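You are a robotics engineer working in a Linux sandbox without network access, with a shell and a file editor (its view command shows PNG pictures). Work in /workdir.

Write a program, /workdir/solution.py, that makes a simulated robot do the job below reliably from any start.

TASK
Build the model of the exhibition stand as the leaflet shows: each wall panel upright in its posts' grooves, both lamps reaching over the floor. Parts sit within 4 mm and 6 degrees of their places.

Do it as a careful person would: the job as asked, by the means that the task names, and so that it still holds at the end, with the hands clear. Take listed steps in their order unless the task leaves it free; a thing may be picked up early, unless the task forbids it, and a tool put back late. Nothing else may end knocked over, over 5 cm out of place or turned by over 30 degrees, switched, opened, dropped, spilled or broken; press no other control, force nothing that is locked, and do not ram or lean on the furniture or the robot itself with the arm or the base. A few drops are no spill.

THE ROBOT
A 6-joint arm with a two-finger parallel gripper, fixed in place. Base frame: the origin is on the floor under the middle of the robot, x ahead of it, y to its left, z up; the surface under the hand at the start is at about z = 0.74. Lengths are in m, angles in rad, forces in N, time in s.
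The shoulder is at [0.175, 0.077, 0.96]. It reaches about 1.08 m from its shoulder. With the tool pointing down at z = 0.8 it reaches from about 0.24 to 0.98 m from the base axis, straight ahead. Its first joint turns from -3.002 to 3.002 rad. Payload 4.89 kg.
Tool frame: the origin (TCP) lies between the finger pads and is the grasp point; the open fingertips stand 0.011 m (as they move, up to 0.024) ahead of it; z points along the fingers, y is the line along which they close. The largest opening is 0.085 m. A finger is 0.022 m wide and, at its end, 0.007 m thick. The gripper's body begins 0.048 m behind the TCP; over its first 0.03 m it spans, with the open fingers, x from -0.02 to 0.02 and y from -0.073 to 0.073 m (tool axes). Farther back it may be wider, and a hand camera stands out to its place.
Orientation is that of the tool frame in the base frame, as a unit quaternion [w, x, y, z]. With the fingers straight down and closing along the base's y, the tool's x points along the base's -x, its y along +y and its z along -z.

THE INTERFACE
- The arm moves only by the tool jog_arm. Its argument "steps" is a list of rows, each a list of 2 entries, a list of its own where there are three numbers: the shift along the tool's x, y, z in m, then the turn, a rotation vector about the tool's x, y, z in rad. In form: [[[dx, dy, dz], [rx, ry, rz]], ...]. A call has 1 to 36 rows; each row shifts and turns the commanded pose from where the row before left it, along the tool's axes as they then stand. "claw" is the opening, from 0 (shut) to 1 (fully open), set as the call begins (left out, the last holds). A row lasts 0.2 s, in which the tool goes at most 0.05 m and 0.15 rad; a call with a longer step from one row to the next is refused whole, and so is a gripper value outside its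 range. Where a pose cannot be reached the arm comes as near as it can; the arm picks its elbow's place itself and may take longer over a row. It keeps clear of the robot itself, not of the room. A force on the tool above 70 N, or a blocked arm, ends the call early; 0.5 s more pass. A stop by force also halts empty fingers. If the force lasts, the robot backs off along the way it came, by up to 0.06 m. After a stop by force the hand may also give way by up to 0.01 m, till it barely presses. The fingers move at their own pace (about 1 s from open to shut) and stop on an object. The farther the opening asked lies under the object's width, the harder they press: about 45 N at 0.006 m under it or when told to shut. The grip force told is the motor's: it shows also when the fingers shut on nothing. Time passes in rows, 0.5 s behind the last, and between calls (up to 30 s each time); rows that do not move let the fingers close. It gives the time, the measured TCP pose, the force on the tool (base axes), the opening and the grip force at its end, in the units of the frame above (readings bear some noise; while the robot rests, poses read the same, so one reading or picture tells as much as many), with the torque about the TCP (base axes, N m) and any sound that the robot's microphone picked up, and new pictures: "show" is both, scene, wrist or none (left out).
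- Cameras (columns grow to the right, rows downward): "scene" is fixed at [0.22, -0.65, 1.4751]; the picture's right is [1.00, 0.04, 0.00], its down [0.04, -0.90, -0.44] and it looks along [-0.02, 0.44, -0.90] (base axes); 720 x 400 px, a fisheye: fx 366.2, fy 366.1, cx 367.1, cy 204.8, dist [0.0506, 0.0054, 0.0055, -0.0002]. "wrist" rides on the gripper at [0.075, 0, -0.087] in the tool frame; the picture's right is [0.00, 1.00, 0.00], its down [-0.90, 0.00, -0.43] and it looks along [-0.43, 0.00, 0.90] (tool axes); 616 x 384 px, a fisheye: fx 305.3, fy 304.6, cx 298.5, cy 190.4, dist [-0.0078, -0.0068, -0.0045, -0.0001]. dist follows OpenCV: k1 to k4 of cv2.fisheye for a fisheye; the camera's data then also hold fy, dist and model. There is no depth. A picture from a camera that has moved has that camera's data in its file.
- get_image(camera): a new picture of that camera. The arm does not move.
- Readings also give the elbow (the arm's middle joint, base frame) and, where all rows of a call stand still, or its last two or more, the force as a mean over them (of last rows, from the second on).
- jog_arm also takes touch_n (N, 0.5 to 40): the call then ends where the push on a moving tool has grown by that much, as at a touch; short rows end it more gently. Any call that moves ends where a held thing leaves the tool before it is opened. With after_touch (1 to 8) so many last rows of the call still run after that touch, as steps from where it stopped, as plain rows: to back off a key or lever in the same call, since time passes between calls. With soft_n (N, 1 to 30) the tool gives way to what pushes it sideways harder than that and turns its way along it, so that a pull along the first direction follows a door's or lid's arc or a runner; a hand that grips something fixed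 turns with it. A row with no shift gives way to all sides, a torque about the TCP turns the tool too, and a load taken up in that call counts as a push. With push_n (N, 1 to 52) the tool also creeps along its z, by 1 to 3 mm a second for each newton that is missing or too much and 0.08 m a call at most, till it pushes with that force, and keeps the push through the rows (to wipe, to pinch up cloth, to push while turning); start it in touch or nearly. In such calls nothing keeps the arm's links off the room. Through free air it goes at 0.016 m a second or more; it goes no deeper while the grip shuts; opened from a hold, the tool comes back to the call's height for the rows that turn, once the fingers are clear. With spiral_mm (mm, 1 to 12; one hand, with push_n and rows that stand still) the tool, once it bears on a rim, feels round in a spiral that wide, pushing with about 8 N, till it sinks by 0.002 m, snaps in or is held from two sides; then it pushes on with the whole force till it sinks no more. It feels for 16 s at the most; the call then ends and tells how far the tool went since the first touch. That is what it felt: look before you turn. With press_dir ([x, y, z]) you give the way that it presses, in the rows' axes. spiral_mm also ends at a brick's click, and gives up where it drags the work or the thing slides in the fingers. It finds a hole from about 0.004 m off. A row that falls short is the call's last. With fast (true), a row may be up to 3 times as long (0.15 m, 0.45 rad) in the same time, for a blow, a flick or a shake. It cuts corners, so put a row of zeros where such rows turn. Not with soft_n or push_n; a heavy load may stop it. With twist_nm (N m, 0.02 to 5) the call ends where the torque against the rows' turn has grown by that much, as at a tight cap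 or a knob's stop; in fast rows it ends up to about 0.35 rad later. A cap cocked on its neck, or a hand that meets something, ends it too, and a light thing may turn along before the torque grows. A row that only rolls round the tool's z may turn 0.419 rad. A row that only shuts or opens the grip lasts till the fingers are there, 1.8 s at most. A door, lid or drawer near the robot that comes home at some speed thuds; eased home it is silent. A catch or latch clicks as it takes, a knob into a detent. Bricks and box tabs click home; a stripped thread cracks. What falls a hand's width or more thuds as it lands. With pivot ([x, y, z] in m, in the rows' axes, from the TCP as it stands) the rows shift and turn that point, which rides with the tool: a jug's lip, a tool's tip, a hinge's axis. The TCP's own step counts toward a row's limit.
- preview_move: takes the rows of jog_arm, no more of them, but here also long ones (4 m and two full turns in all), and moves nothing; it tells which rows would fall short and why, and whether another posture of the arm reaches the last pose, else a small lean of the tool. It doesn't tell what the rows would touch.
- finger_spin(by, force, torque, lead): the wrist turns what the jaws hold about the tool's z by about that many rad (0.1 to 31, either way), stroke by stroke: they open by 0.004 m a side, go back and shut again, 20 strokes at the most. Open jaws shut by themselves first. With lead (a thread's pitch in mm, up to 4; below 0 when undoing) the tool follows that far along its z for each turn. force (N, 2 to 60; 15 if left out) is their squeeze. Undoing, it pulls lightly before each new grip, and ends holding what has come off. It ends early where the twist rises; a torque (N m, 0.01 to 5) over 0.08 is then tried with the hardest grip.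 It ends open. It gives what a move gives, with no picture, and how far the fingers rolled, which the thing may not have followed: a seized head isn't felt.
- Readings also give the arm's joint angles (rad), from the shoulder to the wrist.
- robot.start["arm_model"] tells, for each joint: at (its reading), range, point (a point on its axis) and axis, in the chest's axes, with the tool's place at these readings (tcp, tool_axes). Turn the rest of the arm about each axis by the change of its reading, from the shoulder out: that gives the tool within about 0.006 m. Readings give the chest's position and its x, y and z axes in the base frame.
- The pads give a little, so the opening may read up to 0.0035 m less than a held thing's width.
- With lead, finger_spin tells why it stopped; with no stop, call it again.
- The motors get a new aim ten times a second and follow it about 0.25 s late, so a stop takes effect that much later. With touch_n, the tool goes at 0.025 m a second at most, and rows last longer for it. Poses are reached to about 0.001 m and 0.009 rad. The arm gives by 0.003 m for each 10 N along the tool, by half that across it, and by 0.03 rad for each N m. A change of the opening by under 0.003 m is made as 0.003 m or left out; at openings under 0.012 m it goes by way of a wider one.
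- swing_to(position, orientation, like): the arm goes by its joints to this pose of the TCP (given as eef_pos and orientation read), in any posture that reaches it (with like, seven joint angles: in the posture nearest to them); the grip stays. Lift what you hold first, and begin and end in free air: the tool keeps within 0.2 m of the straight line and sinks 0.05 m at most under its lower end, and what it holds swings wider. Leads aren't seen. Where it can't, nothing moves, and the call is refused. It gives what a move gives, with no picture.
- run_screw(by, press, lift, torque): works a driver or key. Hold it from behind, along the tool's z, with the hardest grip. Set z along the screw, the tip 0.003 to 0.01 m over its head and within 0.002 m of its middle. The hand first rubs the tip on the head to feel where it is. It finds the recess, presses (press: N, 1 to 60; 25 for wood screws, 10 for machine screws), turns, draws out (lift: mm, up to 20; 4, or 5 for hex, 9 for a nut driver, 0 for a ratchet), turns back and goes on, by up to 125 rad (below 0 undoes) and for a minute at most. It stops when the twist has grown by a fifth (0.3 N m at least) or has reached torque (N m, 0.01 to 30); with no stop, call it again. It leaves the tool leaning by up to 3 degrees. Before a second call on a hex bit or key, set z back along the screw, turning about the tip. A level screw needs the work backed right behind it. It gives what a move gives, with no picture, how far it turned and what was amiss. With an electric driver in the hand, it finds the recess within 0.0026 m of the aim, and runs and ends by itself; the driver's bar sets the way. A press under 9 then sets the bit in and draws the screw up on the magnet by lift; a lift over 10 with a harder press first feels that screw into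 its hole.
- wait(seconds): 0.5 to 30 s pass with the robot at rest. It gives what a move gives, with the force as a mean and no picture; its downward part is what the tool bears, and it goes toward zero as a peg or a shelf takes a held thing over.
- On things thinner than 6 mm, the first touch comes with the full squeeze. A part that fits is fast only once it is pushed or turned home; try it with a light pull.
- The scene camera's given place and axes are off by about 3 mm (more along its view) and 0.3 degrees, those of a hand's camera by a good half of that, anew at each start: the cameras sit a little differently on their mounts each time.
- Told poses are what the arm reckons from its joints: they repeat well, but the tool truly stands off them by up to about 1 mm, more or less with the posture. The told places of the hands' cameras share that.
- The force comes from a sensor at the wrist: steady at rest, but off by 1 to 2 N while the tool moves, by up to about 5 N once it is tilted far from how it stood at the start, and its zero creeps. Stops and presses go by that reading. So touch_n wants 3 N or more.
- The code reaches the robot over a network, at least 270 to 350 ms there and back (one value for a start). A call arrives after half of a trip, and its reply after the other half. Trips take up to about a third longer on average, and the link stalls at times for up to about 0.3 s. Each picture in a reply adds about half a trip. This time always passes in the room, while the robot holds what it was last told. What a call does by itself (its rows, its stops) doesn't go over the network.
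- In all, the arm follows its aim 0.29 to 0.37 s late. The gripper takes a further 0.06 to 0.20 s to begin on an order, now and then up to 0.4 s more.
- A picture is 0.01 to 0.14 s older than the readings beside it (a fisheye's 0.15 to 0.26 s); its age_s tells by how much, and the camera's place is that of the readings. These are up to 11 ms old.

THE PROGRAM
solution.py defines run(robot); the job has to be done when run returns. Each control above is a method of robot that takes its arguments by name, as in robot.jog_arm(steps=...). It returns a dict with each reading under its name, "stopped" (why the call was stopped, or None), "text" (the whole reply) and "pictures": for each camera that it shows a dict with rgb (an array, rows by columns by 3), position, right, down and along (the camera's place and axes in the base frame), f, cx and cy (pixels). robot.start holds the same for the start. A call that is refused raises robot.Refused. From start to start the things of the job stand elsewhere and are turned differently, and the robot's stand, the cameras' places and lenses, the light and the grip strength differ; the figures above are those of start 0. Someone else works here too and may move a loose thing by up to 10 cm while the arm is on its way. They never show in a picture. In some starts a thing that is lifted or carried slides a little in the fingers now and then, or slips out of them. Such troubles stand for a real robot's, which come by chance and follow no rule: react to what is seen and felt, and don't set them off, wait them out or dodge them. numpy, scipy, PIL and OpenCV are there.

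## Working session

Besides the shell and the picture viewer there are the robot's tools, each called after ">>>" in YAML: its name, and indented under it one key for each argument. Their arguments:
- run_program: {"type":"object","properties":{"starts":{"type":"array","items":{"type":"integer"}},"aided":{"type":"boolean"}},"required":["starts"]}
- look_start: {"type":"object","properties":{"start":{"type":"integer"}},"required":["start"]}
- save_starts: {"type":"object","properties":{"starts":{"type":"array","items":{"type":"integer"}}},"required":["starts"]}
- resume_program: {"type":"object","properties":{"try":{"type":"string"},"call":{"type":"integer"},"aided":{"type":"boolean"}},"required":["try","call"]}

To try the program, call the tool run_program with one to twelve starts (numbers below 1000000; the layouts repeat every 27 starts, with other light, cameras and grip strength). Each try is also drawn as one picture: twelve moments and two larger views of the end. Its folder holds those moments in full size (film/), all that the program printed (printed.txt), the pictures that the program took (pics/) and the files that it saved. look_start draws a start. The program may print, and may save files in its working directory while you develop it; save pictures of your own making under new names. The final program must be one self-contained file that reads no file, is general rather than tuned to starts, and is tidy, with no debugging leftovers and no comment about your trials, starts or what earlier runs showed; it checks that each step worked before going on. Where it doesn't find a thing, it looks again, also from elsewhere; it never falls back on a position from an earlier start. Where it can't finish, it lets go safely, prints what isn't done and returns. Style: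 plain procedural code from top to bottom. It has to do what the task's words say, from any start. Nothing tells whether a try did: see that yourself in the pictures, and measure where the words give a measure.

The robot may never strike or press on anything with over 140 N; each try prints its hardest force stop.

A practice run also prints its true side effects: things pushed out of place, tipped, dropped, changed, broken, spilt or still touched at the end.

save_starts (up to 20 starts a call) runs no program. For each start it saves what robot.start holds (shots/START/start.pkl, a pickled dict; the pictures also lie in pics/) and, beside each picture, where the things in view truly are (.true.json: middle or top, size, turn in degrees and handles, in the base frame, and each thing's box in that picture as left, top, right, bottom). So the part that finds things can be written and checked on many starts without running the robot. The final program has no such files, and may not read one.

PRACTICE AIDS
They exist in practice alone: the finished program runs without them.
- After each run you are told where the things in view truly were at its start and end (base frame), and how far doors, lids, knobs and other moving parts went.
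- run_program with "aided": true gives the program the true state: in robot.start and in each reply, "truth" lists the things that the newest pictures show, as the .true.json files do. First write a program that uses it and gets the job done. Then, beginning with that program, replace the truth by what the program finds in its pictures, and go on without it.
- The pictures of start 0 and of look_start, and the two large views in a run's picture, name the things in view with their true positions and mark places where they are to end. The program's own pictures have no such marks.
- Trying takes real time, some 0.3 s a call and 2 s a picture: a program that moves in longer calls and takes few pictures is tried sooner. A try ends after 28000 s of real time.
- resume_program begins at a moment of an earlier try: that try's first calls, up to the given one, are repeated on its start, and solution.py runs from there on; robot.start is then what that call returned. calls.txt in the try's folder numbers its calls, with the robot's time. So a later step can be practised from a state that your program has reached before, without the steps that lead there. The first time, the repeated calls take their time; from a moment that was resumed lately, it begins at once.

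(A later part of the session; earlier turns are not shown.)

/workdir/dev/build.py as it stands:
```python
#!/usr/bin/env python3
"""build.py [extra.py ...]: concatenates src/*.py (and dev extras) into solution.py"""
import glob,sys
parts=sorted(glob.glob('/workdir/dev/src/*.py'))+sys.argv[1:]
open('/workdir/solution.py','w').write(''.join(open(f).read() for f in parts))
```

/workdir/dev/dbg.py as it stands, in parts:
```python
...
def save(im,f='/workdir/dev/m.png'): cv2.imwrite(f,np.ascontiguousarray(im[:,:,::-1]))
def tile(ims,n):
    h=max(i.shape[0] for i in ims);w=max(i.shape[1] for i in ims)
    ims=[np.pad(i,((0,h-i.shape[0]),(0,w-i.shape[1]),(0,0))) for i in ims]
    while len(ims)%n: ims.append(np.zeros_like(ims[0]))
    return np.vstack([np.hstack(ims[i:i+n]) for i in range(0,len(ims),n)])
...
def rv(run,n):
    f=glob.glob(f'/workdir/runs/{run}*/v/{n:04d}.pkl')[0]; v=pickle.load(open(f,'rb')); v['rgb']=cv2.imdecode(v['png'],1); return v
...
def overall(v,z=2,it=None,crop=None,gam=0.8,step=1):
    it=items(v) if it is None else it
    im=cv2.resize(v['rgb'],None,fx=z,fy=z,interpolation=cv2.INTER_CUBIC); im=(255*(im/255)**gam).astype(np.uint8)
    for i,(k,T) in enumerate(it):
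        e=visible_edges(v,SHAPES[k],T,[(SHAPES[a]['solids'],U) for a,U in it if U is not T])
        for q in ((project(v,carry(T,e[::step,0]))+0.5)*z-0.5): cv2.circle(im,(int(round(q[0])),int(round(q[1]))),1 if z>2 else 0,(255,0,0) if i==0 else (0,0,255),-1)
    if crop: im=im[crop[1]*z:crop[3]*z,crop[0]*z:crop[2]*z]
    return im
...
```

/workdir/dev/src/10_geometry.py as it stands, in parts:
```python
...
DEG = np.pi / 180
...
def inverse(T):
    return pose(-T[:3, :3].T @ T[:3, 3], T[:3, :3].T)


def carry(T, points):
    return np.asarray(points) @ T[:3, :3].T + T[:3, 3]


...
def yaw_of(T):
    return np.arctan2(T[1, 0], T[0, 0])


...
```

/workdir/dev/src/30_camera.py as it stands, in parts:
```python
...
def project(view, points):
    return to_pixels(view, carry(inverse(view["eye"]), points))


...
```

View /workdir/runs/037_start402/film.png

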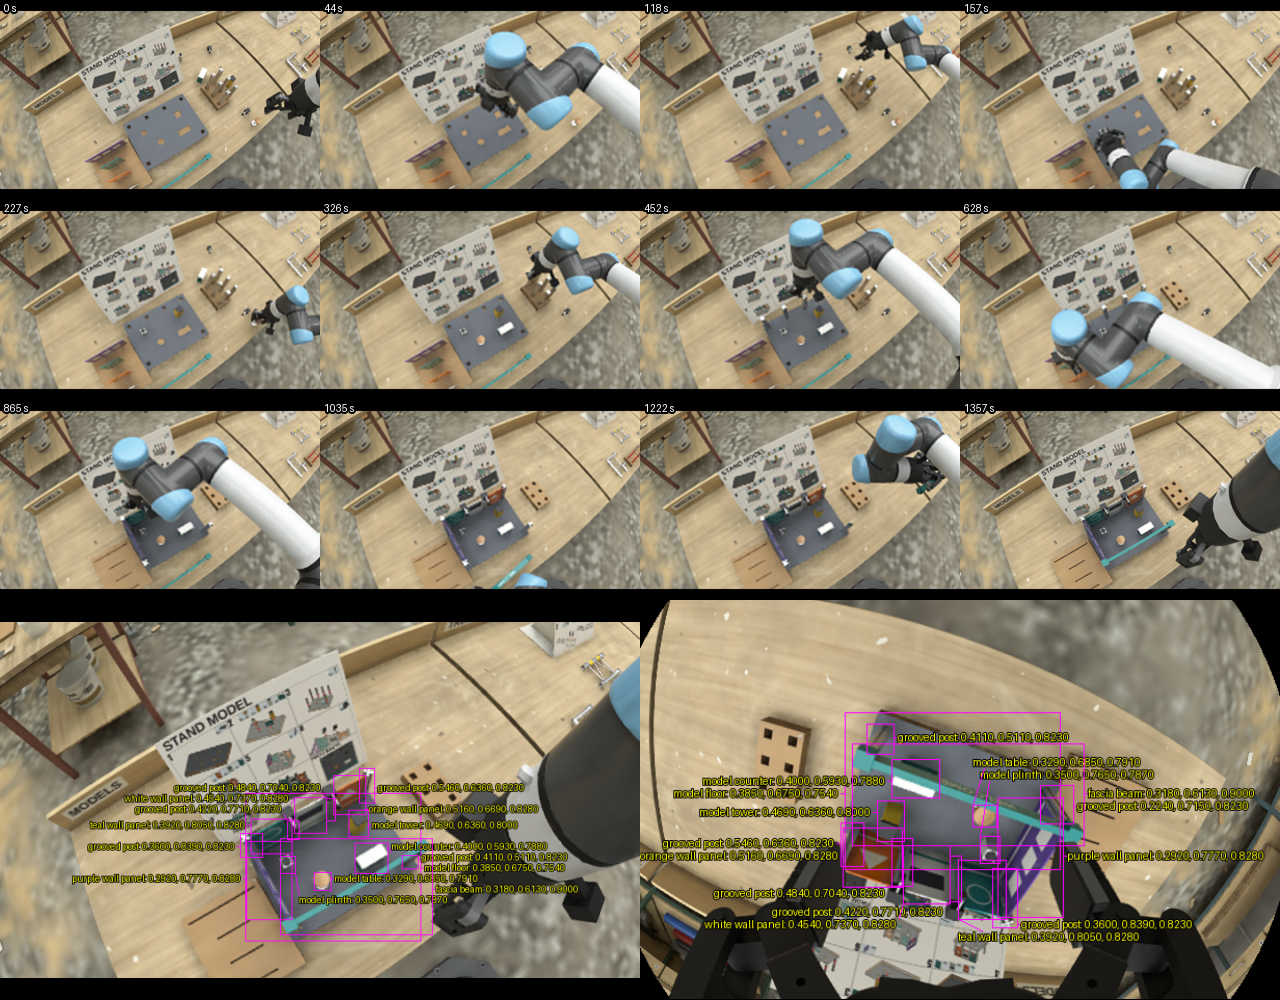

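```bash
cd /workdir/dev; cat dbg.py; sed -n 1,200p ../runs/037_start402/jogs.txt | sed -n 1,22p | cut -c1-200
```

```text
import numpy as np, cv2, pickle, glob, sys
np.set_printoptions(suppress=True,linewidth=180,precision=4)
for f in sorted(glob.glob('/workdir/dev/src/*.py')): exec(compile(open(f).read(),f,'exec'))
def save(im,f='/workdir/dev/m.png'): cv2.imwrite(f,np.ascontiguousarray(im[:,:,::-1]))
def tile(ims,n):
    h=max(i.shape[0] for i in ims);w=max(i.shape[1] for i in ims)
    ims=[np.pad(i,((0,h-i.shape[0]),(0,w-i.shape[1]),(0,0))) for i in ims]
    while len(ims)%n: ims.append(np.zeros_like(ims[0]))
    return np.vstack([np.hstack(ims[i:i+n]) for i in range(0,len(ims),n)])
def surveys():
    for f in sorted(glob.glob('/workdir/runs/01[12]_*/survey.pkl')):
        V,th,arm,m=pickle.load(open(f,'rb'))
        yield int(f.split('start')[1].split('/')[0]),V,{k:list(v.values()) for k,v in th.items()},arm,m
def TP(t): return flat_pose(t['centre'][0],t['centre'][1],t['foot_top_z'][0],t['yaw']*DEG)
def ortho(v,F,z,w=1.3,h=0.9,res=0.002,img=None):
    xs=np.arange(-w/2,w/2,res); ys=np.arange(h/2,-h/2,-res)
    P=np.stack([*np.meshgrid(xs,ys),np.zeros((len(ys),len(xs)))],-1); P=carry(F,P); P[...,2]=z
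    return sample(v['rgb'] if img is None else img,project(v,P))
def over(v,items,size=440,zoom=None,at=None,others=(),gam=0.7):
    """items: list of (shape,T); crop round the first"""
    ps=[project(v,carry(T,visible_edges(v,f,T,others)[:,0])) for f,T in items]
    p=ps[0]
    if len(p)==0 and at is None: return np.zeros((size,size,3),np.uint8)
    if at is not None: mid=project(v,carry(items[0][1],np.array(at)*MM)); z=zoom
    else: mid=(p.min(0)+p.max(0))/2; z=zoom or size/((p.max(0)-p.min(0)).max()+12)
    M=np.array([[z,0,size/2-z*mid[0]],[0,z,size/2-z*mid[1]]])
    im=cv2.warpAffine(v['rgb'],M,(size,size),flags=cv2.INTER_CUBIC)
    im=(255*(im/255)**gam).astype(np.uint8)
    for k,p in enumerate(ps):
        for q in p@M[:,:2].T+M[:,2]: cv2.circle(im,(int(round(q[0])),int(round(q[1]))),1 if z>2.5 else 0,[(255,0,0),(0,255,0),(0,0,255)][k%3],-1)
    return im
def oldview(f,opening=0.085):
    r=pickle.load(open(f'/workdir/runs/{f}.pkl','rb')); c=r['pictures']['wrist']
    st=pickle.load(open('/workdir/shots/0/start.pkl','rb')); T0=pose(st['eef_pos'],Rotation.from_matrix(np.transpose(st['arm_model']['tool_axes'])).as_matrix())
    told=inverse(T0)@camera_pose(st['pictures']['wrist']); x=np.load('/workdir/dev/cal0.npy')
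    C=camera_pose(c)
    return dict(rgb=c['rgb'],tool=C@inverse(told),eye=C@pose(x[4:7])@turn(x[7:10]),opening=opening,focal=np.array([c['f'],c['fy']]),centre=np.array([c['cx'],c['cy']]),lens=np.r_[c['dist'][::-1],1.0])
def show(T): return f"{(T[:3,3]*1000).round(2)} yaw {yaw_of(T)/DEG:.2f} tilt {(T[:2,2]/DEG).round(2)}"
KIND={'model floor':'floor','grooved post':'post','white wall panel':'white panel','orange wall panel':'orange panel','teal wall panel':'teal panel','purple wall panel':'purple panel','model counter':'counter','model plinth':'plinth','model tower':'tower','model table':'table','fascia beam':'beam','model lamp':'lamp'}
def truths(th):
    out=[]
    for k,ts in th.items():
        for t in ts:
            T=TP(t)
            if k=='model lamp': T=T@pose((0,.0148,0))
            if 'panel' in k: T=T@pose((0,0,.06))@turn(X*0.035*0)@pose((0,0,-.06))
            out.append((KIND[k],T))
    return out
def rv(run,n):
    f=glob.glob(f'/workdir/runs/{run}*/v/{n:04d}.pkl')[0]; v=pickle.load(open(f,'rb')); v['rgb']=cv2.imdecode(v['png'],1); return v
def items(v,held_first=True):
    it=[(k,v['tool']@v['hold']) for k,T,h in v['things'] if h]+[(k,T) for k,T,h in v['things'] if not h]
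    return it
def overall(v,z=2,it=None,crop=None,gam=0.8,step=1):
    it=items(v) if it is None else it
    im=cv2.resize(v['rgb'],None,fx=z,fy=z,interpolation=cv2.INTER_CUBIC); im=(255*(im/255)**gam).astype(np.uint8)
    for i,(k,T) in enumerate(it):
        e=visible_edges(v,SHAPES[k],T,[(SHAPES[a]['solids'],U) for a,U in it if U is not T])
        for q in ((project(v,carry(T,e[::step,0]))+0.5)*z-0.5): cv2.circle(im,(int(round(q[0])),int(round(q[1]))),1 if z>2 else 0,(255,0,0) if i==0 else (0,0,255),-1)
    if crop: im=im[crop[1]*z:crop[3]*z,crop[0]*z:crop[2]*z]
    return im
def tw(T): return f"{(T[:3,3]*1000).round(2)} {(turn_vector(T)/DEG).round(2)}"
def scat(x,y,size=260,lim=None,grid=1.0):
    x,y=np.asarray(x),np.asarray(y); lim=lim or max(np.abs(x).max(),np.abs(y).max(),0.5)*1.05
    im=np.full((size,size,3),255,np.uint8); f=lambda a,b:(int((a/lim+1)*size/2),int((1-b/lim)*size/2))
    for g in np.arange(-int(lim/grid),int(lim/grid)+1)*grid:
        c=(120,120,120) if abs(g)<1e-9 else (220,220,220); cv2.line(im,f(g,-lim),f(g,lim),c); cv2.line(im,f(-lim,g),f(lim,g),c)
    for i,(a,b) in enumerate(zip(x,y)): cv2.circle(im,f(a,b),2,(int(255*i/len(x)),0,255-int(255*i/len(x))),-1)
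    cv2.rectangle(im,(0,0),(size-1,size-1),(0,0,0)); return im
def closeups(pat):
    for f in sorted(glob.glob(f'/workdir/runs/{pat}/v/*.pkl')):
        v=pickle.load(open(f,'rb'))
        if any(h for k,T,h in v['things']) or v['opening']>0.083: continue
        best=None
        for k,T,h in v['things']:
            if k in PARTS:
                p=carry(inverse(T),carry(v['tool'],Z*0.06)); F=SHAPES[k]
                d=np.linalg.norm(p-np.clip(p,F['low'],F['high']))
                if best is None or d<best[0]: best=(d,k,T)
        if best and best[0]<0.012:
            v['rgb']=cv2.imdecode(v['png'],1); v['name']=f.split('/')[-3]+':'+f[-8:-4]
            yield v,best[1],best[2],[(SHAPES[k]['solids'],T) for k,T,h in v['things'] if T is not best[2]]
def face_tones(v,form,T,others):
    faces,colours=form['faces'][:1500],form['colours'][:1500]
    points,normals=carry(T,faces[:,0]),faces[:,1]@T[:3,:3].T
    kinds=np.char.add(colours.astype(str),np.where(normals[:,2]>0.4,' top',' side'))
    sight,pixels=points-v['eye'][:3,3],project(v,points)
    shown=in_picture(v,pixels)&((unit(sight)*normals).sum(1)<-0.25)
    shown&=first_hits(v,unit(sight),[(form['solids'],T),*others])>np.linalg.norm(sight,axis=1)
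    t=tones(sample(v['rgb'],pixels)*v['gain'])
    return {k:(int((shown&(kinds==k)).sum()),np.median(t[shown&(kinds==k)],0)-tones(np.multiply(PALETTE[k.split()[0]],1 if k.endswith('top') else SHADE))) for k in sorted(set(kinds[shown]))}
def load_job(run,n=None):
    f=sorted(glob.glob(f'/workdir/runs/{run}*/c/*.pkl'))[0] if n is None else glob.glob(f'/workdir/runs/{run}*/c/{n:04d}.pkl')[0]
    d=pickle.load(open(f,'rb')); job=SimpleNamespace(**d); job.things=[Thing(*t) for t in d['things']]; job.floor=job.things[d['floor']]; return job
def survey_job(run):
    """the job as after the calibration, with the bench views"""
    import os
    cache=f'/workdir/dev/cache/{run}.pkl'
    if not os.path.exists(cache):
        fs=sorted(glob.glob(f'/workdir/runs/{run}*/v/*.pkl')); V=[]
        cs=sorted(glob.glob(f'/workdir/runs/{run}*/c/*.pkl'))
        for f in fs:
            v=pickle.load(open(f,'rb'))
            if not v['things']: continue
            if len(v['things'])>1: things=v['things']; break
            V.append(v)
        for v in V: v['rgb']=cv2.imdecode(v['png'],1)
        floor,_=calibrate(V,V[-1]['things'][0][1])
        if cs: job=load_job(run); things=[(t.kind,t.pose) for t in job.things]; arm=job.arm
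        else: things=[t[:2] for t in things]; arm=load_job('022_start218').arm
        for v in V: v.pop('slopes',0); v.pop('rgb')
        os.makedirs('/workdir/dev/cache',exist_ok=True); pickle.dump((V[:8],floor,things,arm),open(cache,'wb'))
    V,floor,things,arm=pickle.load(open(cache,'rb'))
    for v in V: v['rgb']=cv2.imdecode(v['png'],1)
    job=SimpleNamespace(arm=arm,level=floor[2,3],held=None,floor=Thing('floor',floor),true=[Thing(*t) for t in things],chance=np.random.default_rng(0))
    job.things=[job.floor]; set_floor(job,floor); job.gain=np.median([bench_gain(v['rgb']) for v in V],axis=0)
    for v in V: v['gain']=job.gain
    return job,V
RUNS=[r.split('/')[-1] for r in sorted(glob.glob('/workdir/runs/019_*')+glob.glob('/workdir/runs/020_*')+glob.glob('/workdir/runs/022_*'))]
321 17 {'show': 'wrist', 'claw': 1} [0.1844, 0.4645, 0.9693] [-0.2, 1.2, 0.0] [-0.17, -0.04, -0.03] 0.0853 
322 14 {'show': 'wrist', 'claw': 1} [0.2889, 0.5037, 0.9703] [-0.8, 1.0, -0.4] [-0.14, -0.11, -0.02] 0.0853 
323 23 {'show': 'wrist', 'claw': 1} [0.11, 0.5474, 0.9701] [-0.3, 0.5, -0.3] [-0.04, -0.06, -0.04] 0.0853 
325 20 {'show': 'wrist', 'claw': 0.47058823529411764} [0.1387, 0.5913, 0.8222] [0.0, 1.1, 0.8] [-0.1, 0.03, -0.05] 0.0396 
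326 1 {} [0.1402, 0.5894, 0.8157] [-0.5, 0.9, 0.9] [-0.09, -0.04, -0.01] 0.0396 
327 12 {'touch_n': 5} [0.15, 0.583, 0.7731] [0.4, 0.5, 1.9] [0.02, 0.12, -0.02] 0.0396 
328 1 {'claw': 0} [0.1499, 0.5831, 0.7727] [0.4, 0.5, 2.0] [0.02, 0.13, -0.01] 0.022 
329 3 {} [0.1494, 0.5826, 0.7931] [0.6, 0.7, -0.5] [-0.05, 0.11, -0.07] 0.022 
330 36 {} [0.5225, 0.2829, 1.1063] [-1.1, -1.7, 3.5] [0.63, -0.23, -0.06] 0.0224 
331 3 {} [0.5231, 0.2832, 1.0158] [-1.3, -1.4, 3.8] [0.68, -0.26, -0.01] 0.022 
332 11 {'touch_n': 5} [0.523, 0.2837, 0.986] [-1.1, -1.9, 4.8] [0.56, -0.22, -0.06] 0.022 stopped in row 11: the force on the tool changed by as much 
333 5 {'show': 'wrist'} [0.523, 0.2839, 0.9973] [-1.5, -1.1, 2.6] [0.51, -0.2, 0.01] 0.022 
334 36 {} [0.1929, 0.5481, 0.8593] [0.2, 0.6, 1.4] [0.04, 0.12, -0.04] 0.022 
335 1 {} [0.1931, 0.5487, 0.8323] [0.0, 0.4, 1.6] [0.06, 0.11, -0.03] 0.022 
336 11 {'touch_n': 5} [0.1934, 0.5477, 0.7934] [0.1, -0.1, 2.0] [-0.12, -0.15, 0.0] 0.022 
337 4 {'show': 'wrist'} [0.1934, 0.5479, 0.7929] [-0.5, 0.4, 2.8] [-0.12, -0.17, -0.01] 0.022 
338 19 {} [0.1159, 0.6079, 0.8323] [0.2, 0.5, 1.0] [0.0, 0.1, -0.02] 0.022 
339 11 {'touch_n': 5} [0.1154, 0.609, 0.7922] [-0.4, 0.3, 2.3] [-0.11, -0.13, -0.05] 0.022 
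340 4 {'show': 'wrist'} [0.1155, 0.6091, 0.7924] [-0.3, 0.7, 2.3] [-0.14, -0.1, -0.05] 0.022 
341 4 {'touch_n': 5} [0.1174, 0.6095, 0.8049] [-0.1, 0.6, 0.6] [-0.01, 0.04, -0.03] 0.022 
342 1 {} [0.1173, 0.6097, 0.7996] [-0.3, -0.1, 1.3] [0.09, 0.04, 0.01] 0.022 
343 10 {'touch_n': 5} [0.1164, 0.6103, 0.7897] [-0.1, 0.2, 3.1] [-0.09, -0.03, -0.05] 0.022 
```

```bash
cd /workdir/dev; cat > t104.py <<'E'
from dbg import *
ims=[overall(rv('037_start402',n),1) for n in (333,337,364,368,386,401)]
save(tile(ims,2))
E
OMP_NUM_THREADS=1 python3 t104.py
```

```text
(no output)
```

View /workdir/dev/m.png

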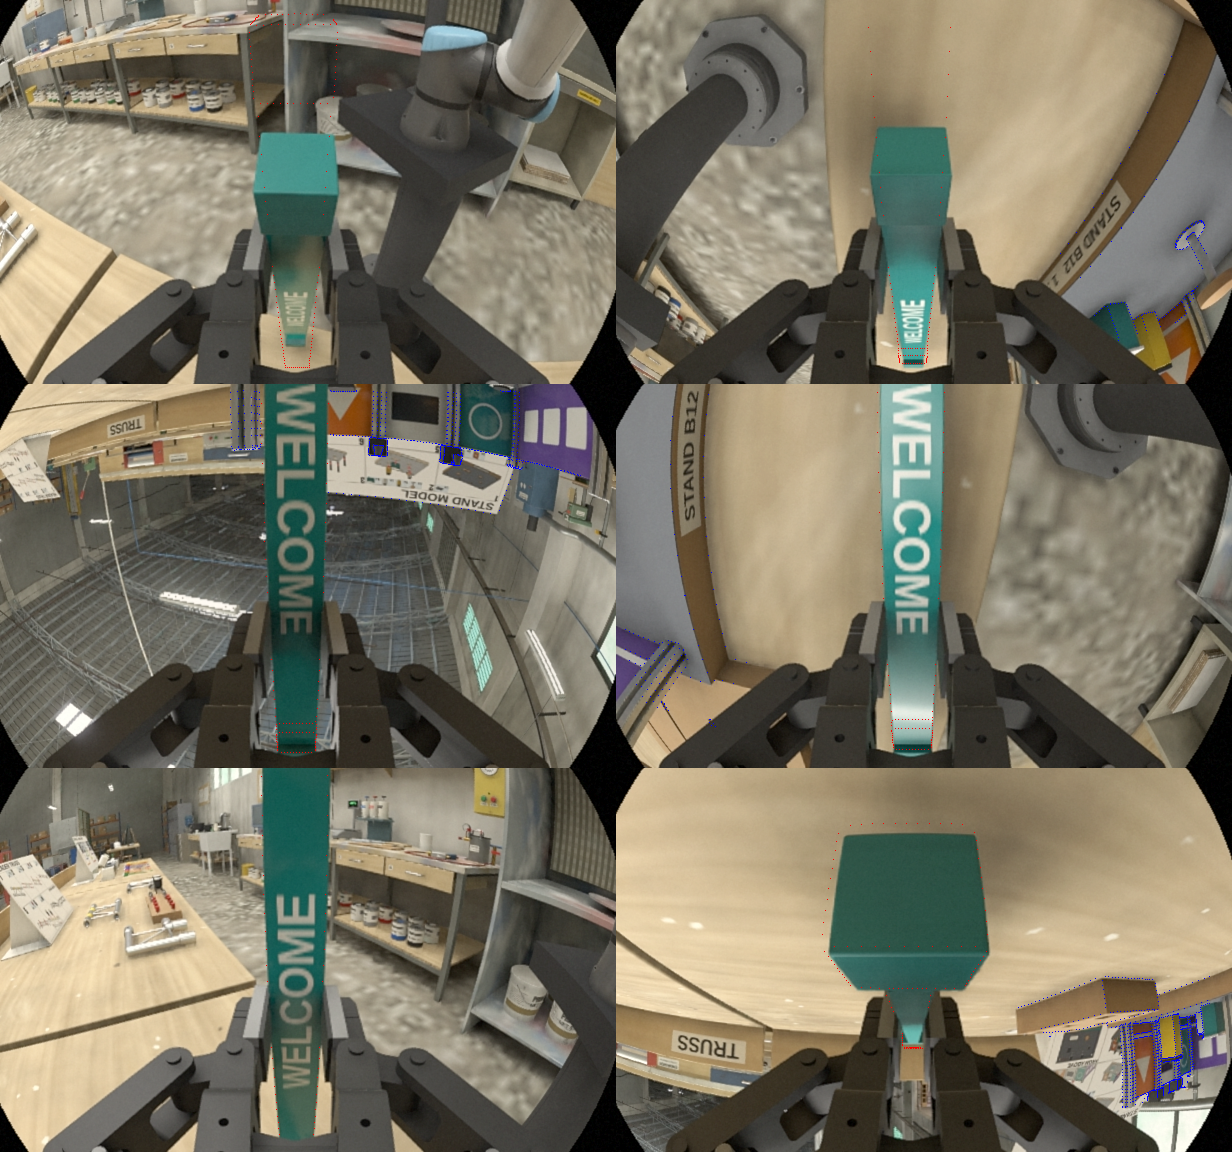

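```bash
cd /workdir/dev; cat > t104.py <<'E'
from dbg import *
ims=[]
for run in sorted(glob.glob('/workdir/runs/036*'))[:8]:
    run=run.split('/')[-1]
    fs=sorted(glob.glob(f'/workdir/runs/{run}/v/*.pkl'))
    for f in fs[-3:]:
        v=rv(run,int(f[-8:-4])); F=v['things'][0][1]; B=[T for k,T,h in v['things'] if k=='beam'][0]
        eye=carry(inverse(B),v['eye'][:3,3])
        if eye[1]*np.sign((inverse(F)@B)[0,0])<-0.05:
            print(run,f[-8:-4],'beam vs floor',round(yaw_of(inverse(F)@B)/DEG),eye.round(2))
            p=project(v,carry(B,[0,0,0.011])).astype(int); im=cv2.getRectSubPix(v['rgb'],(240,130),(float(p[0]),float(p[1])))
            ims.append(cv2.resize(im,None,fx=1.5,fy=1.5)); break
save(tile(ims,3))
E
OMP_NUM_THREADS=1 python3 t104.py
```

```text
036_start400 0339 beam vs floor 0 [-0.02 -0.18  0.31]
036_start402 0321 beam vs floor -176 [-0.09  0.16  0.31]
036_start404 0463 beam vs floor 180 [-0.05  0.18  0.31]
036_start405 0318 beam vs floor 180 [-0.04  0.18  0.31]
036_start406 0349 beam vs floor 0 [ 0.02 -0.18  0.31]
036_start407 0384 beam vs floor 180 [-0.05  0.17  0.31]
```

View /workdir/dev/m.png

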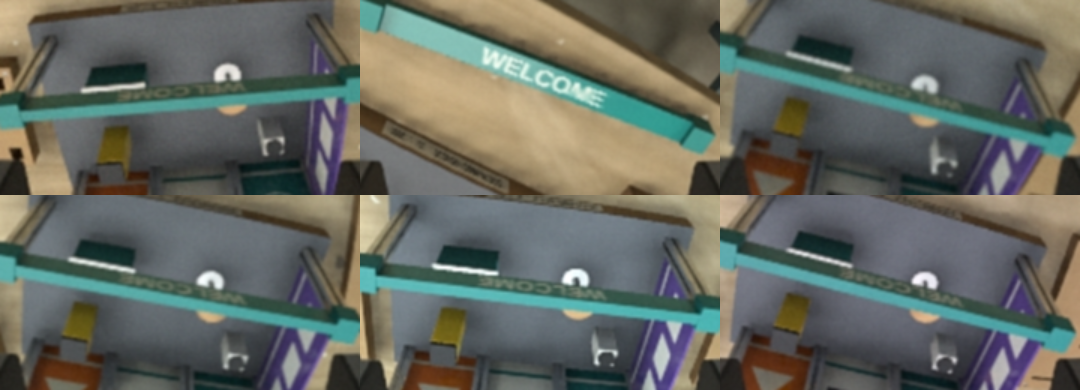

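```bash
cd /workdir/dev; cat t88.py; (OMP_NUM_THREADS=1 nice python3 t88.py 0 0 1 '036*' > o0.txt 2>&1 &); python3 build.py x_log.py x_drop.py
```

```text
"""offline survey against truth: t88.py K(0: as is, else exposure) k n runglob..."""
from dbg import *
import dbg,time
K=float(sys.argv[1]); runs=[r.split('/')[-1] for r in sorted(sum((glob.glob(f'/workdir/runs/{p}') for p in sys.argv[4:]),[]))][int(sys.argv[2])::int(sys.argv[3])]
last=[]
_b=dbg.best_in
def b(*a,**k):
    r=_b(*a,**k); last.append(r[0]); return r
dbg.best_in=b
for run in runs:
    try: job,V=survey_job(run)
    except Exception as e: print(run,'no survey'); continue
    t=time.time()
    tr={}
    for f in sorted(glob.glob(f'/workdir/runs/{run}/v/*.pkl'))[:16]:
        for u in pickle.load(open(f,'rb'))['truth'] or []:
            if u['name'] in KIND: tr.setdefault(KIND[u['name']],set()).add(tuple(u['centre']))
    job.gain=slate_gain(V,job.floor.pose)
    if K:
        k=K*job.gain.mean()
        for v in V: v['rgb']=np.clip(v['rgb']*k,0,255).astype(np.uint8)
        job.gain=slate_gain(V,job.floor.pose)
    for v in V: v['gain']=job.gain
    o=[]
    for kind in ["leaflet", "post rack", "panel rack"] + LOOSE:
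        n=len(job.things); note(job,V,kind,.33); s=f'{kind[:5]} {last[-1]:.2f}'
        if len(job.things)==n: s+='!!'
        for th in job.things[n:]:
            true=[np.array(c) for c in tr.get(th.kind,[])]+[carry(u.pose,middle_of(SHAPES[u.kind])) for u in job.true if u.kind==th.kind and th.kind in('lamp','leaflet')]
            if true and min(np.linalg.norm((carry(th.pose,middle_of(SHAPES[th.kind]))-c)[:2]) for c in true)>.006: s+='?'
        o.append(s)
    print(run[-3:],*o,round(time.time()-t),flush=True)
```

>>> run_program:
  starts: [354,355,356,357]
  aided: true

```text
start 354: the program ran to its end; ended at 2622 s after 1067 calls; force stops 0; side effects: none; picture: runs/038_start354/film.png
truly, at the start (base frame, m): model floor middle [0.546, 0.585, 0.754], turned -51.0 degrees; grooved post middle [0.668, 0.414, 0.821], turned -45.0 degrees; grooved post middle [0.704, 0.378, 0.821], turned -45.0 degrees; grooved post middle [0.704, 0.449, 0.821], turned -45.0 degrees; grooved post middle [0.739, 0.414, 0.821], turned -45.0 degrees; grooved post middle [0.739, 0.484, 0.821], turned -45.0 degrees; grooved post middle [0.774, 0.449, 0.821], turned -45.0 degrees; white wall panel middle [0.206, 0.73, 0.804], turned -45.0 degrees; orange wall panel middle [0.249, 0.772, 0.804], turned -45.0 degrees; teal wall panel middle [0.291, 0.815, 0.804], turned -45.0 degrees; purple wall panel middle [0.331, 0.854, 0.804], turned -45.0 degrees; model counter middle [0.856, 0.273, 0.766], turned 77.0 degrees; model plinth middle [0.549, 0.297, 0.765], turned -75.0 degrees; model tower middle [0.729, 0.225, 0.778], turned 142.0 degrees; model table middle [0.5, 0.378, 0.769], turned -73.0 degrees; fascia beam middle [0.317, 0.516, 0.751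], turned 138.0 degrees
truly, at the end (base frame, m): model floor middle [0.546, 0.585, 0.754], turned -51.0 degrees; grooved post middle [0.588, 0.679, 0.823], turned -51.0 degrees; grooved post middle [0.53, 0.75, 0.823], turned -51.0 degrees; grooved post middle [0.705, 0.536, 0.823], turned 39.0 degrees; grooved post middle [0.387, 0.633, 0.823], turned 39.0 degrees; grooved post middle [0.646, 0.607, 0.823], turned -50.0 degrees; grooved post middle [0.562, 0.42, 0.823], turned -51.0 degrees; white wall panel middle [0.617, 0.642, 0.828], turned -51.0 degrees; orange wall panel middle [0.676, 0.572, 0.828], turned 129.0 degrees; teal wall panel middle [0.463, 0.714, 0.769], turned -56.0 degrees; purple wall panel middle [0.344, 0.97, 0.741], turned -42.0 degrees; model counter middle [0.555, 0.502, 0.788], turned -51.0 degrees; model plinth middle [0.516, 0.676, 0.787], turned 39.0 degrees; model tower middle [0.698, 0.314, 0.754], turned -160.0 degrees; model table middle [0.49, 0.597, 0.791], turned -42.0 degrees; fascia beam middle [0.475, 0.527, 0.9], turned 129.0 degrees
The stand is built.

start 355: the program ran to its end; ended at 2273 s after 659 calls; force stops 0; side effects: sm white on the floor; sm lamp0 on the floor; picture: runs/038_start355/film.png
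truly, at the start (base frame, m): model floor middle [0.535, 0.572, 0.754], turned -44.0 degrees; grooved post middle [0.704, 0.378, 0.821], turned -45.0 degrees; grooved post middle [0.739, 0.343, 0.821], turned -45.0 degrees; grooved post middle [0.739, 0.414, 0.821], turned -45.0 degrees; grooved post middle [0.774, 0.378, 0.821], turned -45.0 degrees; grooved post middle [0.774, 0.449, 0.821], turned -45.0 degrees; grooved post middle [0.81, 0.414, 0.821], turned -45.0 degrees; white wall panel middle [0.242, 0.694, 0.804], turned -45.0 degrees; orange wall panel middle [0.284, 0.737, 0.804], turned -45.0 degrees; teal wall panel middle [0.327, 0.779, 0.804], turned -45.0 degrees; purple wall panel middle [0.366, 0.819, 0.804], turned -45.0 degrees; model counter middle [0.89, 0.26, 0.766], turned -101.0 degrees; model plinth middle [0.842, 0.617, 0.765], turned -96.0 degrees; model tower middle [0.848, 0.336, 0.778], turned -143.0 degrees; model table middle [0.682, 0.136, 0.769], turned 112.0 degrees; fascia beam middle [0.424, 0.448, 0.751], turned 137.0 degrees
truly, at the end (base frame, m): model floor middle [0.535, 0.572, 0.754], turned -43.0 degrees; grooved post middle [0.572, 0.411, 0.823], turned 47.0 degrees; grooved post middle [0.371, 0.601, 0.823], turned 46.0 degrees; grooved post middle [0.698, 0.544, 0.823], turned -43.0 degrees; grooved post middle [0.632, 0.607, 0.823], turned -43.0 degrees; grooved post middle [0.498, 0.734, 0.823], turned -44.0 degrees; grooved post middle [0.565, 0.671, 0.823], turned -43.0 degrees; white wall panel middle [0.189, 0.437, 0.001], turned 130.0 degrees; orange wall panel middle [0.664, 0.576, 0.828], turned -44.0 degrees; teal wall panel middle [0.532, 0.702, 0.828], turned -44.0 degrees; purple wall panel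 middle [0.428, 0.505, 0.766], turned 136.0 degrees; model counter middle [0.555, 0.491, 0.788], turned 137.0 degrees; model plinth middle [0.494, 0.659, 0.787], turned -134.0 degrees; model tower middle [0.621, 0.539, 0.8], turned 137.0 degrees; model table middle [0.478, 0.578, 0.791], turned -175.0 degrees; fascia beam middle [0.414, 0.436, 0.751], turned 136.0 degrees
The stand is built.

start 356: the program ran to its end; ended at 1309 s after 396 calls; force stops 0; side effects: none; picture: runs/038_start356/film.png
truly, at the start (base frame, m): model floor middle [0.485, 0.671, 0.754], turned -46.0 degrees; grooved post middle [0.668, 0.484, 0.821], turned -45.0 degrees; grooved post middle [0.704, 0.449, 0.821], turned -45.0 degrees; grooved post middle [0.704, 0.52, 0.821], turned -45.0 degrees; grooved post middle [0.739, 0.484, 0.821], turned -45.0 degrees; grooved post middle [0.739, 0.555, 0.821], turned -45.0 degrees; grooved post middle [0.774, 0.52, 0.821], turned -45.0 degrees; white wall panel middle [0.206, 0.8, 0.804], turned -45.0 degrees; orange wall panel middle [0.249, 0.843, 0.804], turned -45.0 degrees; teal wall panel middle [0.291, 0.885, 0.804], turned -45.0 degrees; purple wall panel middle [0.331, 0.925, 0.804], turned -45.0 degrees; model counter middle [0.734, 0.245, 0.766], turned 69.0 degrees; model plinth middle [0.764, 0.404, 0.765], turned 102.0 degrees; model tower middle [0.617, 0.401, 0.778], turned 90.0 degrees; model table middle [0.57, 0.349, 0.769], turned -31.0 degrees; fascia beam middle [0.359, 0.552, 0.751], turned 144.0 degrees
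truly, at the end (base frame, m): model floor middle [0.477, 0.632, 0.754], turned -46.0 degrees; grooved post middle [0.508, 0.469, 0.823], turned -136.0 degrees; grooved post middle [0.639, 0.598, 0.823], turned 134.0 degrees; grooved post middle [0.314, 0.666, 0.823], turned -46.0 degrees; grooved post middle [0.445, 0.795, 0.823], turned -46.0 degrees; teal wall panel middle [0.413, 0.841, 0.77], turned -55.0 degrees; purple wall panel middle [0.334, 0.929, 0.804], turned -45.0 degrees; model plinth middle [0.438, 0.721, 0.787], turned 44.0 degrees; model table middle [0.42, 0.639, 0.791], turned 14.0 degrees; fascia beam middle [0.866, 0.198, 0.751], turned 26.0 degrees; model lamp middle [0.884, 0.413, 0.751], turned -51.0 degrees; model lamp middle [0.835, 0.464, 0.751], turned 16.0 degrees; model leaflet middle [0.725, 0.821, 0.873], turned -45.0 degrees
Trouble: there is no clear way.
The stand is built.

start 357: the program ran to its end; ended at 4711 s after 1853 calls; force stops 0; side effects: none; picture: runs/038_start357/film.png
truly, at the start (base frame, m): model floor middle [0.594, 0.594, 0.754], turned -47.0 degrees; grooved post middle [0.739, 0.414, 0.821], turned -45.0 degrees; grooved post middle [0.774, 0.378, 0.821], turned -45.0 degrees; grooved post middle [0.774, 0.449, 0.821], turned -45.0 degrees; grooved post middle [0.81, 0.414, 0.821], turned -45.0 degrees; grooved post middle [0.81, 0.484, 0.821], turned -45.0 degrees; grooved post middle [0.845, 0.449, 0.821], turned -45.0 degrees; white wall panel middle [0.277, 0.73, 0.804], turned -45.0 degrees; orange wall panel middle [0.32, 0.772, 0.804], turned -45.0 degrees; teal wall panel middle [0.362, 0.815, 0.804], turned -45.0 degrees; purple wall panel middle [0.402, 0.854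, 0.804], turned -45.0 degrees; model counter middle [0.667, 0.337, 0.766], turned -105.0 degrees; model plinth middle [0.406, 0.54, 0.765], turned 35.0 degrees; model tower middle [0.933, 0.423, 0.778], turned -50.0 degrees; model table middle [0.513, 0.428, 0.769], turned 136.0 degrees; fascia beam middle [0.436, 0.434, 0.751], turned -46.0 degrees
truly, at the end (base frame, m): model floor middle [0.568, 0.564, 0.754], turned -47.0 degrees; grooved post middle [0.729, 0.527, 0.823], turned 133.0 degrees; grooved post middle [0.603, 0.661, 0.823], turned -47.0 degrees; grooved post middle [0.54, 0.728, 0.823], turned -47.0 degrees; grooved post middle [0.666, 0.594, 0.823], turned -46.0 degrees; grooved post middle [0.406, 0.601, 0.823], turned 133.0 degrees; grooved post middle [0.596, 0.401, 0.823], turned -47.0 degrees; white wall panel middle [0.635, 0.627, 0.828], turned 134.0 degrees; orange wall panel middle [0.699, 0.56, 0.828], turned 133.0 degrees; teal wall panel middle [0.571, 0.695, 0.828], turned 133.0 degrees; purple wall panel middle [0.473, 0.665, 0.828], turned -137.0 degrees; model counter middle [0.583, 0.483, 0.788], turned 133.0 degrees; model plinth middle [0.402, 0.667, 0.751], turned -142.0 degrees; model tower middle [0.652, 0.526, 0.8], turned 44.0 degrees; model table middle [0.511, 0.573, 0.791], turned 174.0 degrees; fascia beam middle [0.501, 0.503, 0.911], turned 133.0 degrees
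The stand is built.
```

```bash
cd /workdir/dev; cat o0.txt; for s in 354 355 356 357; do echo "== $s"; grep -E "DROP|RECOVERED|GIVEN UP|END|Traceback" ../runs/038_start$s/log.txt | cut -c1-230; done
```

```text
400 leafl 0.54 post  0.54 panel 0.46 beam 0.60 count 0.66 tower 0.62 table 0.59 plint 0.56 lamp 0.62 lamp 0.57 76
401 leafl 0.52 post  0.49 panel 0.38 beam 0.59 count 0.63 tower 0.65 table 0.63 plint 0.46 lamp 0.56 lamp 0.49 217
402 leafl 0.60 post  0.54 panel 0.43 beam 0.59 count 0.65 tower 0.57 table 0.66 plint 0.49 lamp 0.56 lamp 0.48 161
403 leafl 0.65 post  0.50 panel 0.43 beam 0.63 count 0.57 tower 0.62 table 0.63 plint 0.44 lamp 0.49 lamp 0.49 170
404 leafl 0.58 post  0.42 panel 0.36 beam 0.50 count 0.53 tower 0.55 table 0.59 plint 0.42 lamp 0.48 lamp 0.48 172
405 leafl 0.53 post  0.53 panel 0.42 beam 0.58 count 0.64 tower 0.67 table 0.64 plint 0.48 lamp 0.47 lamp 0.42 150
406 leafl 0.58 post  0.53 panel 0.43 beam 0.57 count 0.65 tower 0.68 table 0.72 plint 0.57 lamp 0.58 lamp 0.52 65
407 leafl 0.59 post  0.54 panel 0.44 beam 0.54 count 0.73 tower 0.66 table 0.64 plint 0.55 lamp 0.58 lamp 0.51 80
408 leafl 0.57 post  0.53 panel 0.43 beam 0.60 count 0.69 tower 0.64 table 0.57 plint 0.59 lamp 0.59 lamp 0.59 79
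409 leafl 0.54 post  0.51 panel 0.41 beam 0.55 count 0.61 tower 0.55 table 0.60 plint 0.46 lamp 0.60 lamp 0.57 81
410 leafl 0.60 post  0.54 panel 0.42 beam 0.59 count 0.71 tower 0.67 table 0.69 plint 0.54 lamp 0.59 lamp 0.56 78
411 leafl 0.59 post  0.52 panel 0.31 beam 0.64 count 0.66 tower 0.56 table 0.63 plint 0.46 lamp 0.55 lamp 0.52 123
== 354
[25] DROP plinth 23 26 [516.2 677.7 905.5] yaw 39.0 tilt [-0.  -0.3]
[61] RECOVERED plinth dropped at 25 calls 36
[68] DROP tower 13 25 [705.8 368.1 948.6] yaw 45.9 tilt [0.2 0.1]
[145] GIVEN UP ('tower', 16, 68) ['the lamp was not where it had been', None, None, 'there is no way to bring the tower to its place', 'there is no way to bring the tower to its place']
[152] DROP post 23 25 [521.7 761.8 867.6] yaw -50.8 tilt [0.1 0.1]
[194] RECOVERED post dropped at 152 calls 42
[201] DROP post 13 21 [649.1 563.6 937.3] yaw -48.5 tilt [0.  0.2]
[246] RECOVERED post dropped at 201 calls 45
[291] DROP post 15 26 [523.2 618.1 953.1] yaw -48.9 tilt [ 0.1 -0.1]
[348] RECOVERED post dropped at 291 calls 57
[355] DROP teal panel 15 17 [506.4 756.2 932.8] yaw 130.6 tilt [0.3 0.3]
[416] GIVEN UP ('teal panel', 7, 355) ['there is no way to bring the teal panel to its place', 'there is no way to bring the teal panel to its place']
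[1029] GIVEN UP None ['the arm did not arrive: it fell short', None, None, 'there is no way to bring the purple panel to its place', 'there is no way to bring the purple panel to its place']
[1046] GIVEN UP None ['there is no way to bring the lamp to its place', 'there is no way to bring the lamp to its place']
[1067] END 3533
== 355
[63] DROP table 7 29 [681.7 135.5 940.3] yaw 10.1 tilt [-0.   0.1]
[124] RECOVERED table dropped at 63 calls 61
[184] DROP post 24 28 [645.7 594.3 936.9] yaw 46.7 tilt [-0.1 -0.1]
[327] RECOVERED post dropped at 184 calls 143
[425] DROP white panel 15 33 [328.7 695.8 963.7] yaw -89.8 tilt [1.1 0.9]
[470] GIVEN UP ('white panel', 6, 425) ['the white panel slipped out of the fingers', None, None, 'the fingers did not get the white panel', 'the white panel is not to be seen', 'the white panel is not to be seen', 'the white pane
[477] DROP orange panel 20 33 [463.7 682.8 961.7] yaw -127.0 tilt [1.1 0.8]
[558] RECOVERED orange panel dropped at 477 calls 81
[566] DROP purple panel 14 21 [401.  778.5 964.3] yaw -81.9 tilt [-1.1 -0.4]
[571] GIVEN UP ('purple panel', 4, 566) ['the purple panel slipped out of the fingers', None, None, 'there is no way to bring the purple panel to its place', 'there is no way to bring the purple panel to its place']
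[578] DROP lamp 7 22 [753.3 218.7 939.1] yaw 42.6 tilt [ 0. -0.]
[615] RECOVERED lamp dropped at 578 calls 37
[623] DROP lamp 17 32 [666.3 364.7 957.5] yaw -168.4 tilt [-0.  -0.1]
[658] GIVEN UP ('lamp', 2, 623) ['the lamp slipped out of the fingers', None, 'the lamp is not to be seen', 'the lamp is not to be seen', None, 'there is no way to bring the lamp to its place', 'there is no way to bring the lamp t
[658] GIVEN UP None ['there is no way to bring the beam to its place', 'there is no way to bring the beam to its place']
[659] END 3246
== 356
[119] DROP post 17 21 [434.3 807.1 867.7] yaw -45.5 tilt [ 0.1 -0. ]
[169] RECOVERED post dropped at 119 calls 50
[176] DROP post 4 21 [773.2 518.8 890.6] yaw -44.9 tilt [-0.2  0.3]
[200] RECOVERED post dropped at 176 calls 24
[207] DROP post 20 21 [561.4 676.3 852.4] yaw -45.6 tilt [0.1 0. ]
[264] RECOVERED post dropped at 207 calls 57
[288] DROP post 12 28 [661.7 456.9 972.6] yaw -22.8 tilt [0.  0.1]
[333] RECOVERED post dropped at 288 calls 45
[340] DROP teal panel 4 12 [290.8 884.  881.4] yaw 134.7 tilt [1.4 1.2]
[382] GIVEN UP ('teal panel', 7, 340) ['there is no way to bring the teal panel to its place', 'there is no way to bring the teal panel to its place']
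[387] GIVEN UP None ['the arm did not arrive: it fell short', 'the purple panel is not to be seen', 'the purple panel is not to be seen', 'the purple panel is not to be seen']
[390] GIVEN UP None ['there is no clear way', 'there is no clear way', 'there is no clear way']
[393] GIVEN UP None ['there is no clear way', 'there is no clear way', 'there is no clear way']
[396] GIVEN UP None ['there is no clear way', 'there is no clear way', 'there is no clear way']
[396] END 1984
== 357
[83] DROP plinth 14 23 [456.9 654.  957.9] yaw 47.4 tilt [-0.  -0.2]
[135] GIVEN UP ('plinth', 17, 83) ['there is no way to bring the plinth to its place', 'there is no way to bring the plinth to its place']
[159] DROP post 5 25 [738.9 415.2 915.9] yaw -44.8 tilt [0.1 0.1]
[229] RECOVERED post dropped at 159 calls 70
[252] DROP post 13 29 [ 579.3  608.  1024.5] yaw 5.9 tilt [5.  0.2]
[307] RECOVERED post dropped at 252 calls 55
[330] DROP teal panel 3 14 [360.6 814.3 846.8] yaw -45.2 tilt [1.3 1.4]
[424] RECOVERED teal panel dropped at 330 calls 94
[741] DROP lamp 22 29 [704.7 483.1 955.1] yaw -99.2 tilt [ 1.9 -0.9]
[782] GIVEN UP ('lamp', 3, 741) ['there is no way to bring the lamp to its place', 'there is no way to bring the lamp to its place']
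[789] DROP beam 10 12 [464.  461.8 948.6] yaw -46.1 tilt [0.  0.1]
[1852] GIVEN UP ('beam', 1, 789) [None, 'the beam does not go in', None, 'the beam does not go in', None, 'the beam does not go in', None, 'the beam does not go in', None, 'the beam does not go in', None, 'the beam does not go in'
[1853] END 5871
```

```bash
cd /workdir/runs; awk -F'[][]' '$2>=355 && $2<=470' 038_start354/log.txt | cut -c1-170 | head -120
```

```text
[355] DROP teal panel 15 17 [506.4 756.2 932.8] yaw 130.6 tilt [0.3 0.3]
[356]    SOUND heard: thud
[357]   TROUBLE in do_next the teal panel slipped out of the fingers
[357] ===== ['teal panel'] held teal panel doubt [] 2021 s
[357] ===== ['teal panel'] held None doubt ['teal panel'] 2021 s
[360]   confirm teal panel 3 0.17 [ 1.15 -5.01  3.36] [-2.7   1.69  6.39]
[360]   best teal panel 0.09 [368.9 576.7 736.5] yaw 137.3 tilt [ 0. -0.]
[360]   FOUND teal panel [512.8 747.4 769. ] yaw 124.0 tilt [-47.5 -32. ] truth [([0.463, 0.714, 0.769], -56.0, 90)] mid [0.463, 0.714, 0.769]
[360] ===== ['teal panel'] held None doubt [] 2050 s
[361]   plan white panel 1.4 [-0.    0.   88.07] [  0. 180.   0.] 0.021
[362]   confirm white panel 1 0.81 [-1.08  0.5  -0.22] [ 0.17  0.52 -0.53]
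[366]   took 2.9 [-0.59  0.    0.98] [0.   0.05 0.  ]
[369]   hold 0.78 [-0.3   0.4  -0.14] [ 0.28 -0.5   0.13]
[369]   floor True 0.87 [-0.37  0.14  0.22] [-0.01 -0.05 -0.05]
[369]   seat [-0.1   0.07  0.  ] [0. 0. 0.]
[372]   steer 2 [-0.    0.05  0.28] [-0.07 -0.04 -0.07]
[374]   hold 0.83 [-0.49 -0.04  1.  ] [0.03 0.13 0.  ]
[377]   POKE white panel True [-0.39  0.11 -0.42] [-0.25  0.14 -0.07] [0.2, 0.1, 1.4]
[379]   floor True 0.85 [ 0.06  0.42 -0.07] [ 0.01  0.01 -0.02]
[379]   confirm white panel 1 0.89 [-0.36 -0.62 -0.4 ] [-0.55 -0.02  0.08]
[379] ===== ['teal panel'] held None doubt [] 2138 s
[380]   plan orange panel 0.8 [-0.    0.   88.07] [  0. 180.   0.] 0.021
[381]   confirm orange panel 1 0.9 [-0.17 -0.09 -1.4 ] [-0.17  0.32  0.08]
[385]   took 2.9 [-0.13  0.    1.03] [0.   0.11 0.  ]
[388]   hold 0.74 [0.42 0.27 2.41] [0.35 1.83 0.24]
[388]   floor True 0.88 [0.28 0.35 0.09] [ 0.02 -0.03  0.03]
[388]   seat [-0.14  0.61 -0.  ] [0. 0. 0.]
[391]   steer 2 [ 0.19 -0.41  0.24] [-0.21 -0.02 -0.19]
[393]   hold 0.77 [0.14 0.22 2.47] [-0.36 -0.04 -0.05]
[395]   POKE orange panel False [  0.48   1.83 119.58] [ 0.76 -0.28 -0.01] [-0.4, 0.3, 1.5]
[405]   hold 0.77 [ 3.86 -0.09 -2.78] [  0.34 -10.75   0.03]
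[405]   floor True 0.91 [-0.07  0.28 -0.2 ] [-0.01  0.04 -0.11]
[405]   seat [-0.41  0.49 -0.  ] [0. 0. 0.]
[409]   steer 3 [-0.32 -0.17  0.11] [ 0.16 -0.04  0.06]
[411]   hold 0.87 [0.39 0.03 0.08] [-0.06  0.56  0.04]
[414]   POKE orange panel True [-0.65  0.55 -1.03] [ 0.12  0.99 -0.03] [-0.8, 0.3, 1.8]
[416]   floor True 0.86 [ 0.13  0.43 -0.03] [-0.   -0.06 -0.01]
[416]   confirm orange panel 1 0.89 [0.35 0.9  0.3 ] [-0.   -0.18  0.13]
[416] ===== ['teal panel'] held None doubt [] 2272 s
[416]   TROUBLE in do_next there is no way to bring the teal panel to its place
[416] ===== ['teal panel'] held None doubt [] 2276 s
[416]   TROUBLE in do_next there is no way to bring the teal panel to its place
[416] GIVEN UP ('teal panel', 7, 355) ['there is no way to bring the teal panel to its place', 'there is no way to bring the teal panel to its place']
[416] ===== ['purple panel'] held None doubt [] 2279 s
[417]   plan purple panel 0.4 [-35.     0.   106.07] [  0. 180.   0.] 0.021
[419]   confirm purple panel 1 0.87 [-0.3  -1.18 -0.1 ] [-0.71  0.08  0.19]
[423]   took 2.9 [0.89 0.   0.31] [ 0.   -0.01  0.  ]
[426]   hold 0.8 [ 0.16  0.53 -0.06] [0.22 0.89 0.24]
[426]   floor True 0.93 [-0.94 -0.02 -0.55] [-0.03 -0.02  0.1 ]
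[426]   seat [0.15 0.23 0.  ] [0. 0. 0.]
[430]   steer 3 [-0.11  0.65 -0.54] [-0.09  0.5  -0.08]
[432]   hold 0.77 [ 0.32 -0.03  0.2 ] [-0.03 -0.35  0.01]
[434]   POKE purple panel False [ 2.52  0.64 55.75] [ 0.08 -0.14 -0.1 ] [0.1, 0.4, 2.6]
```

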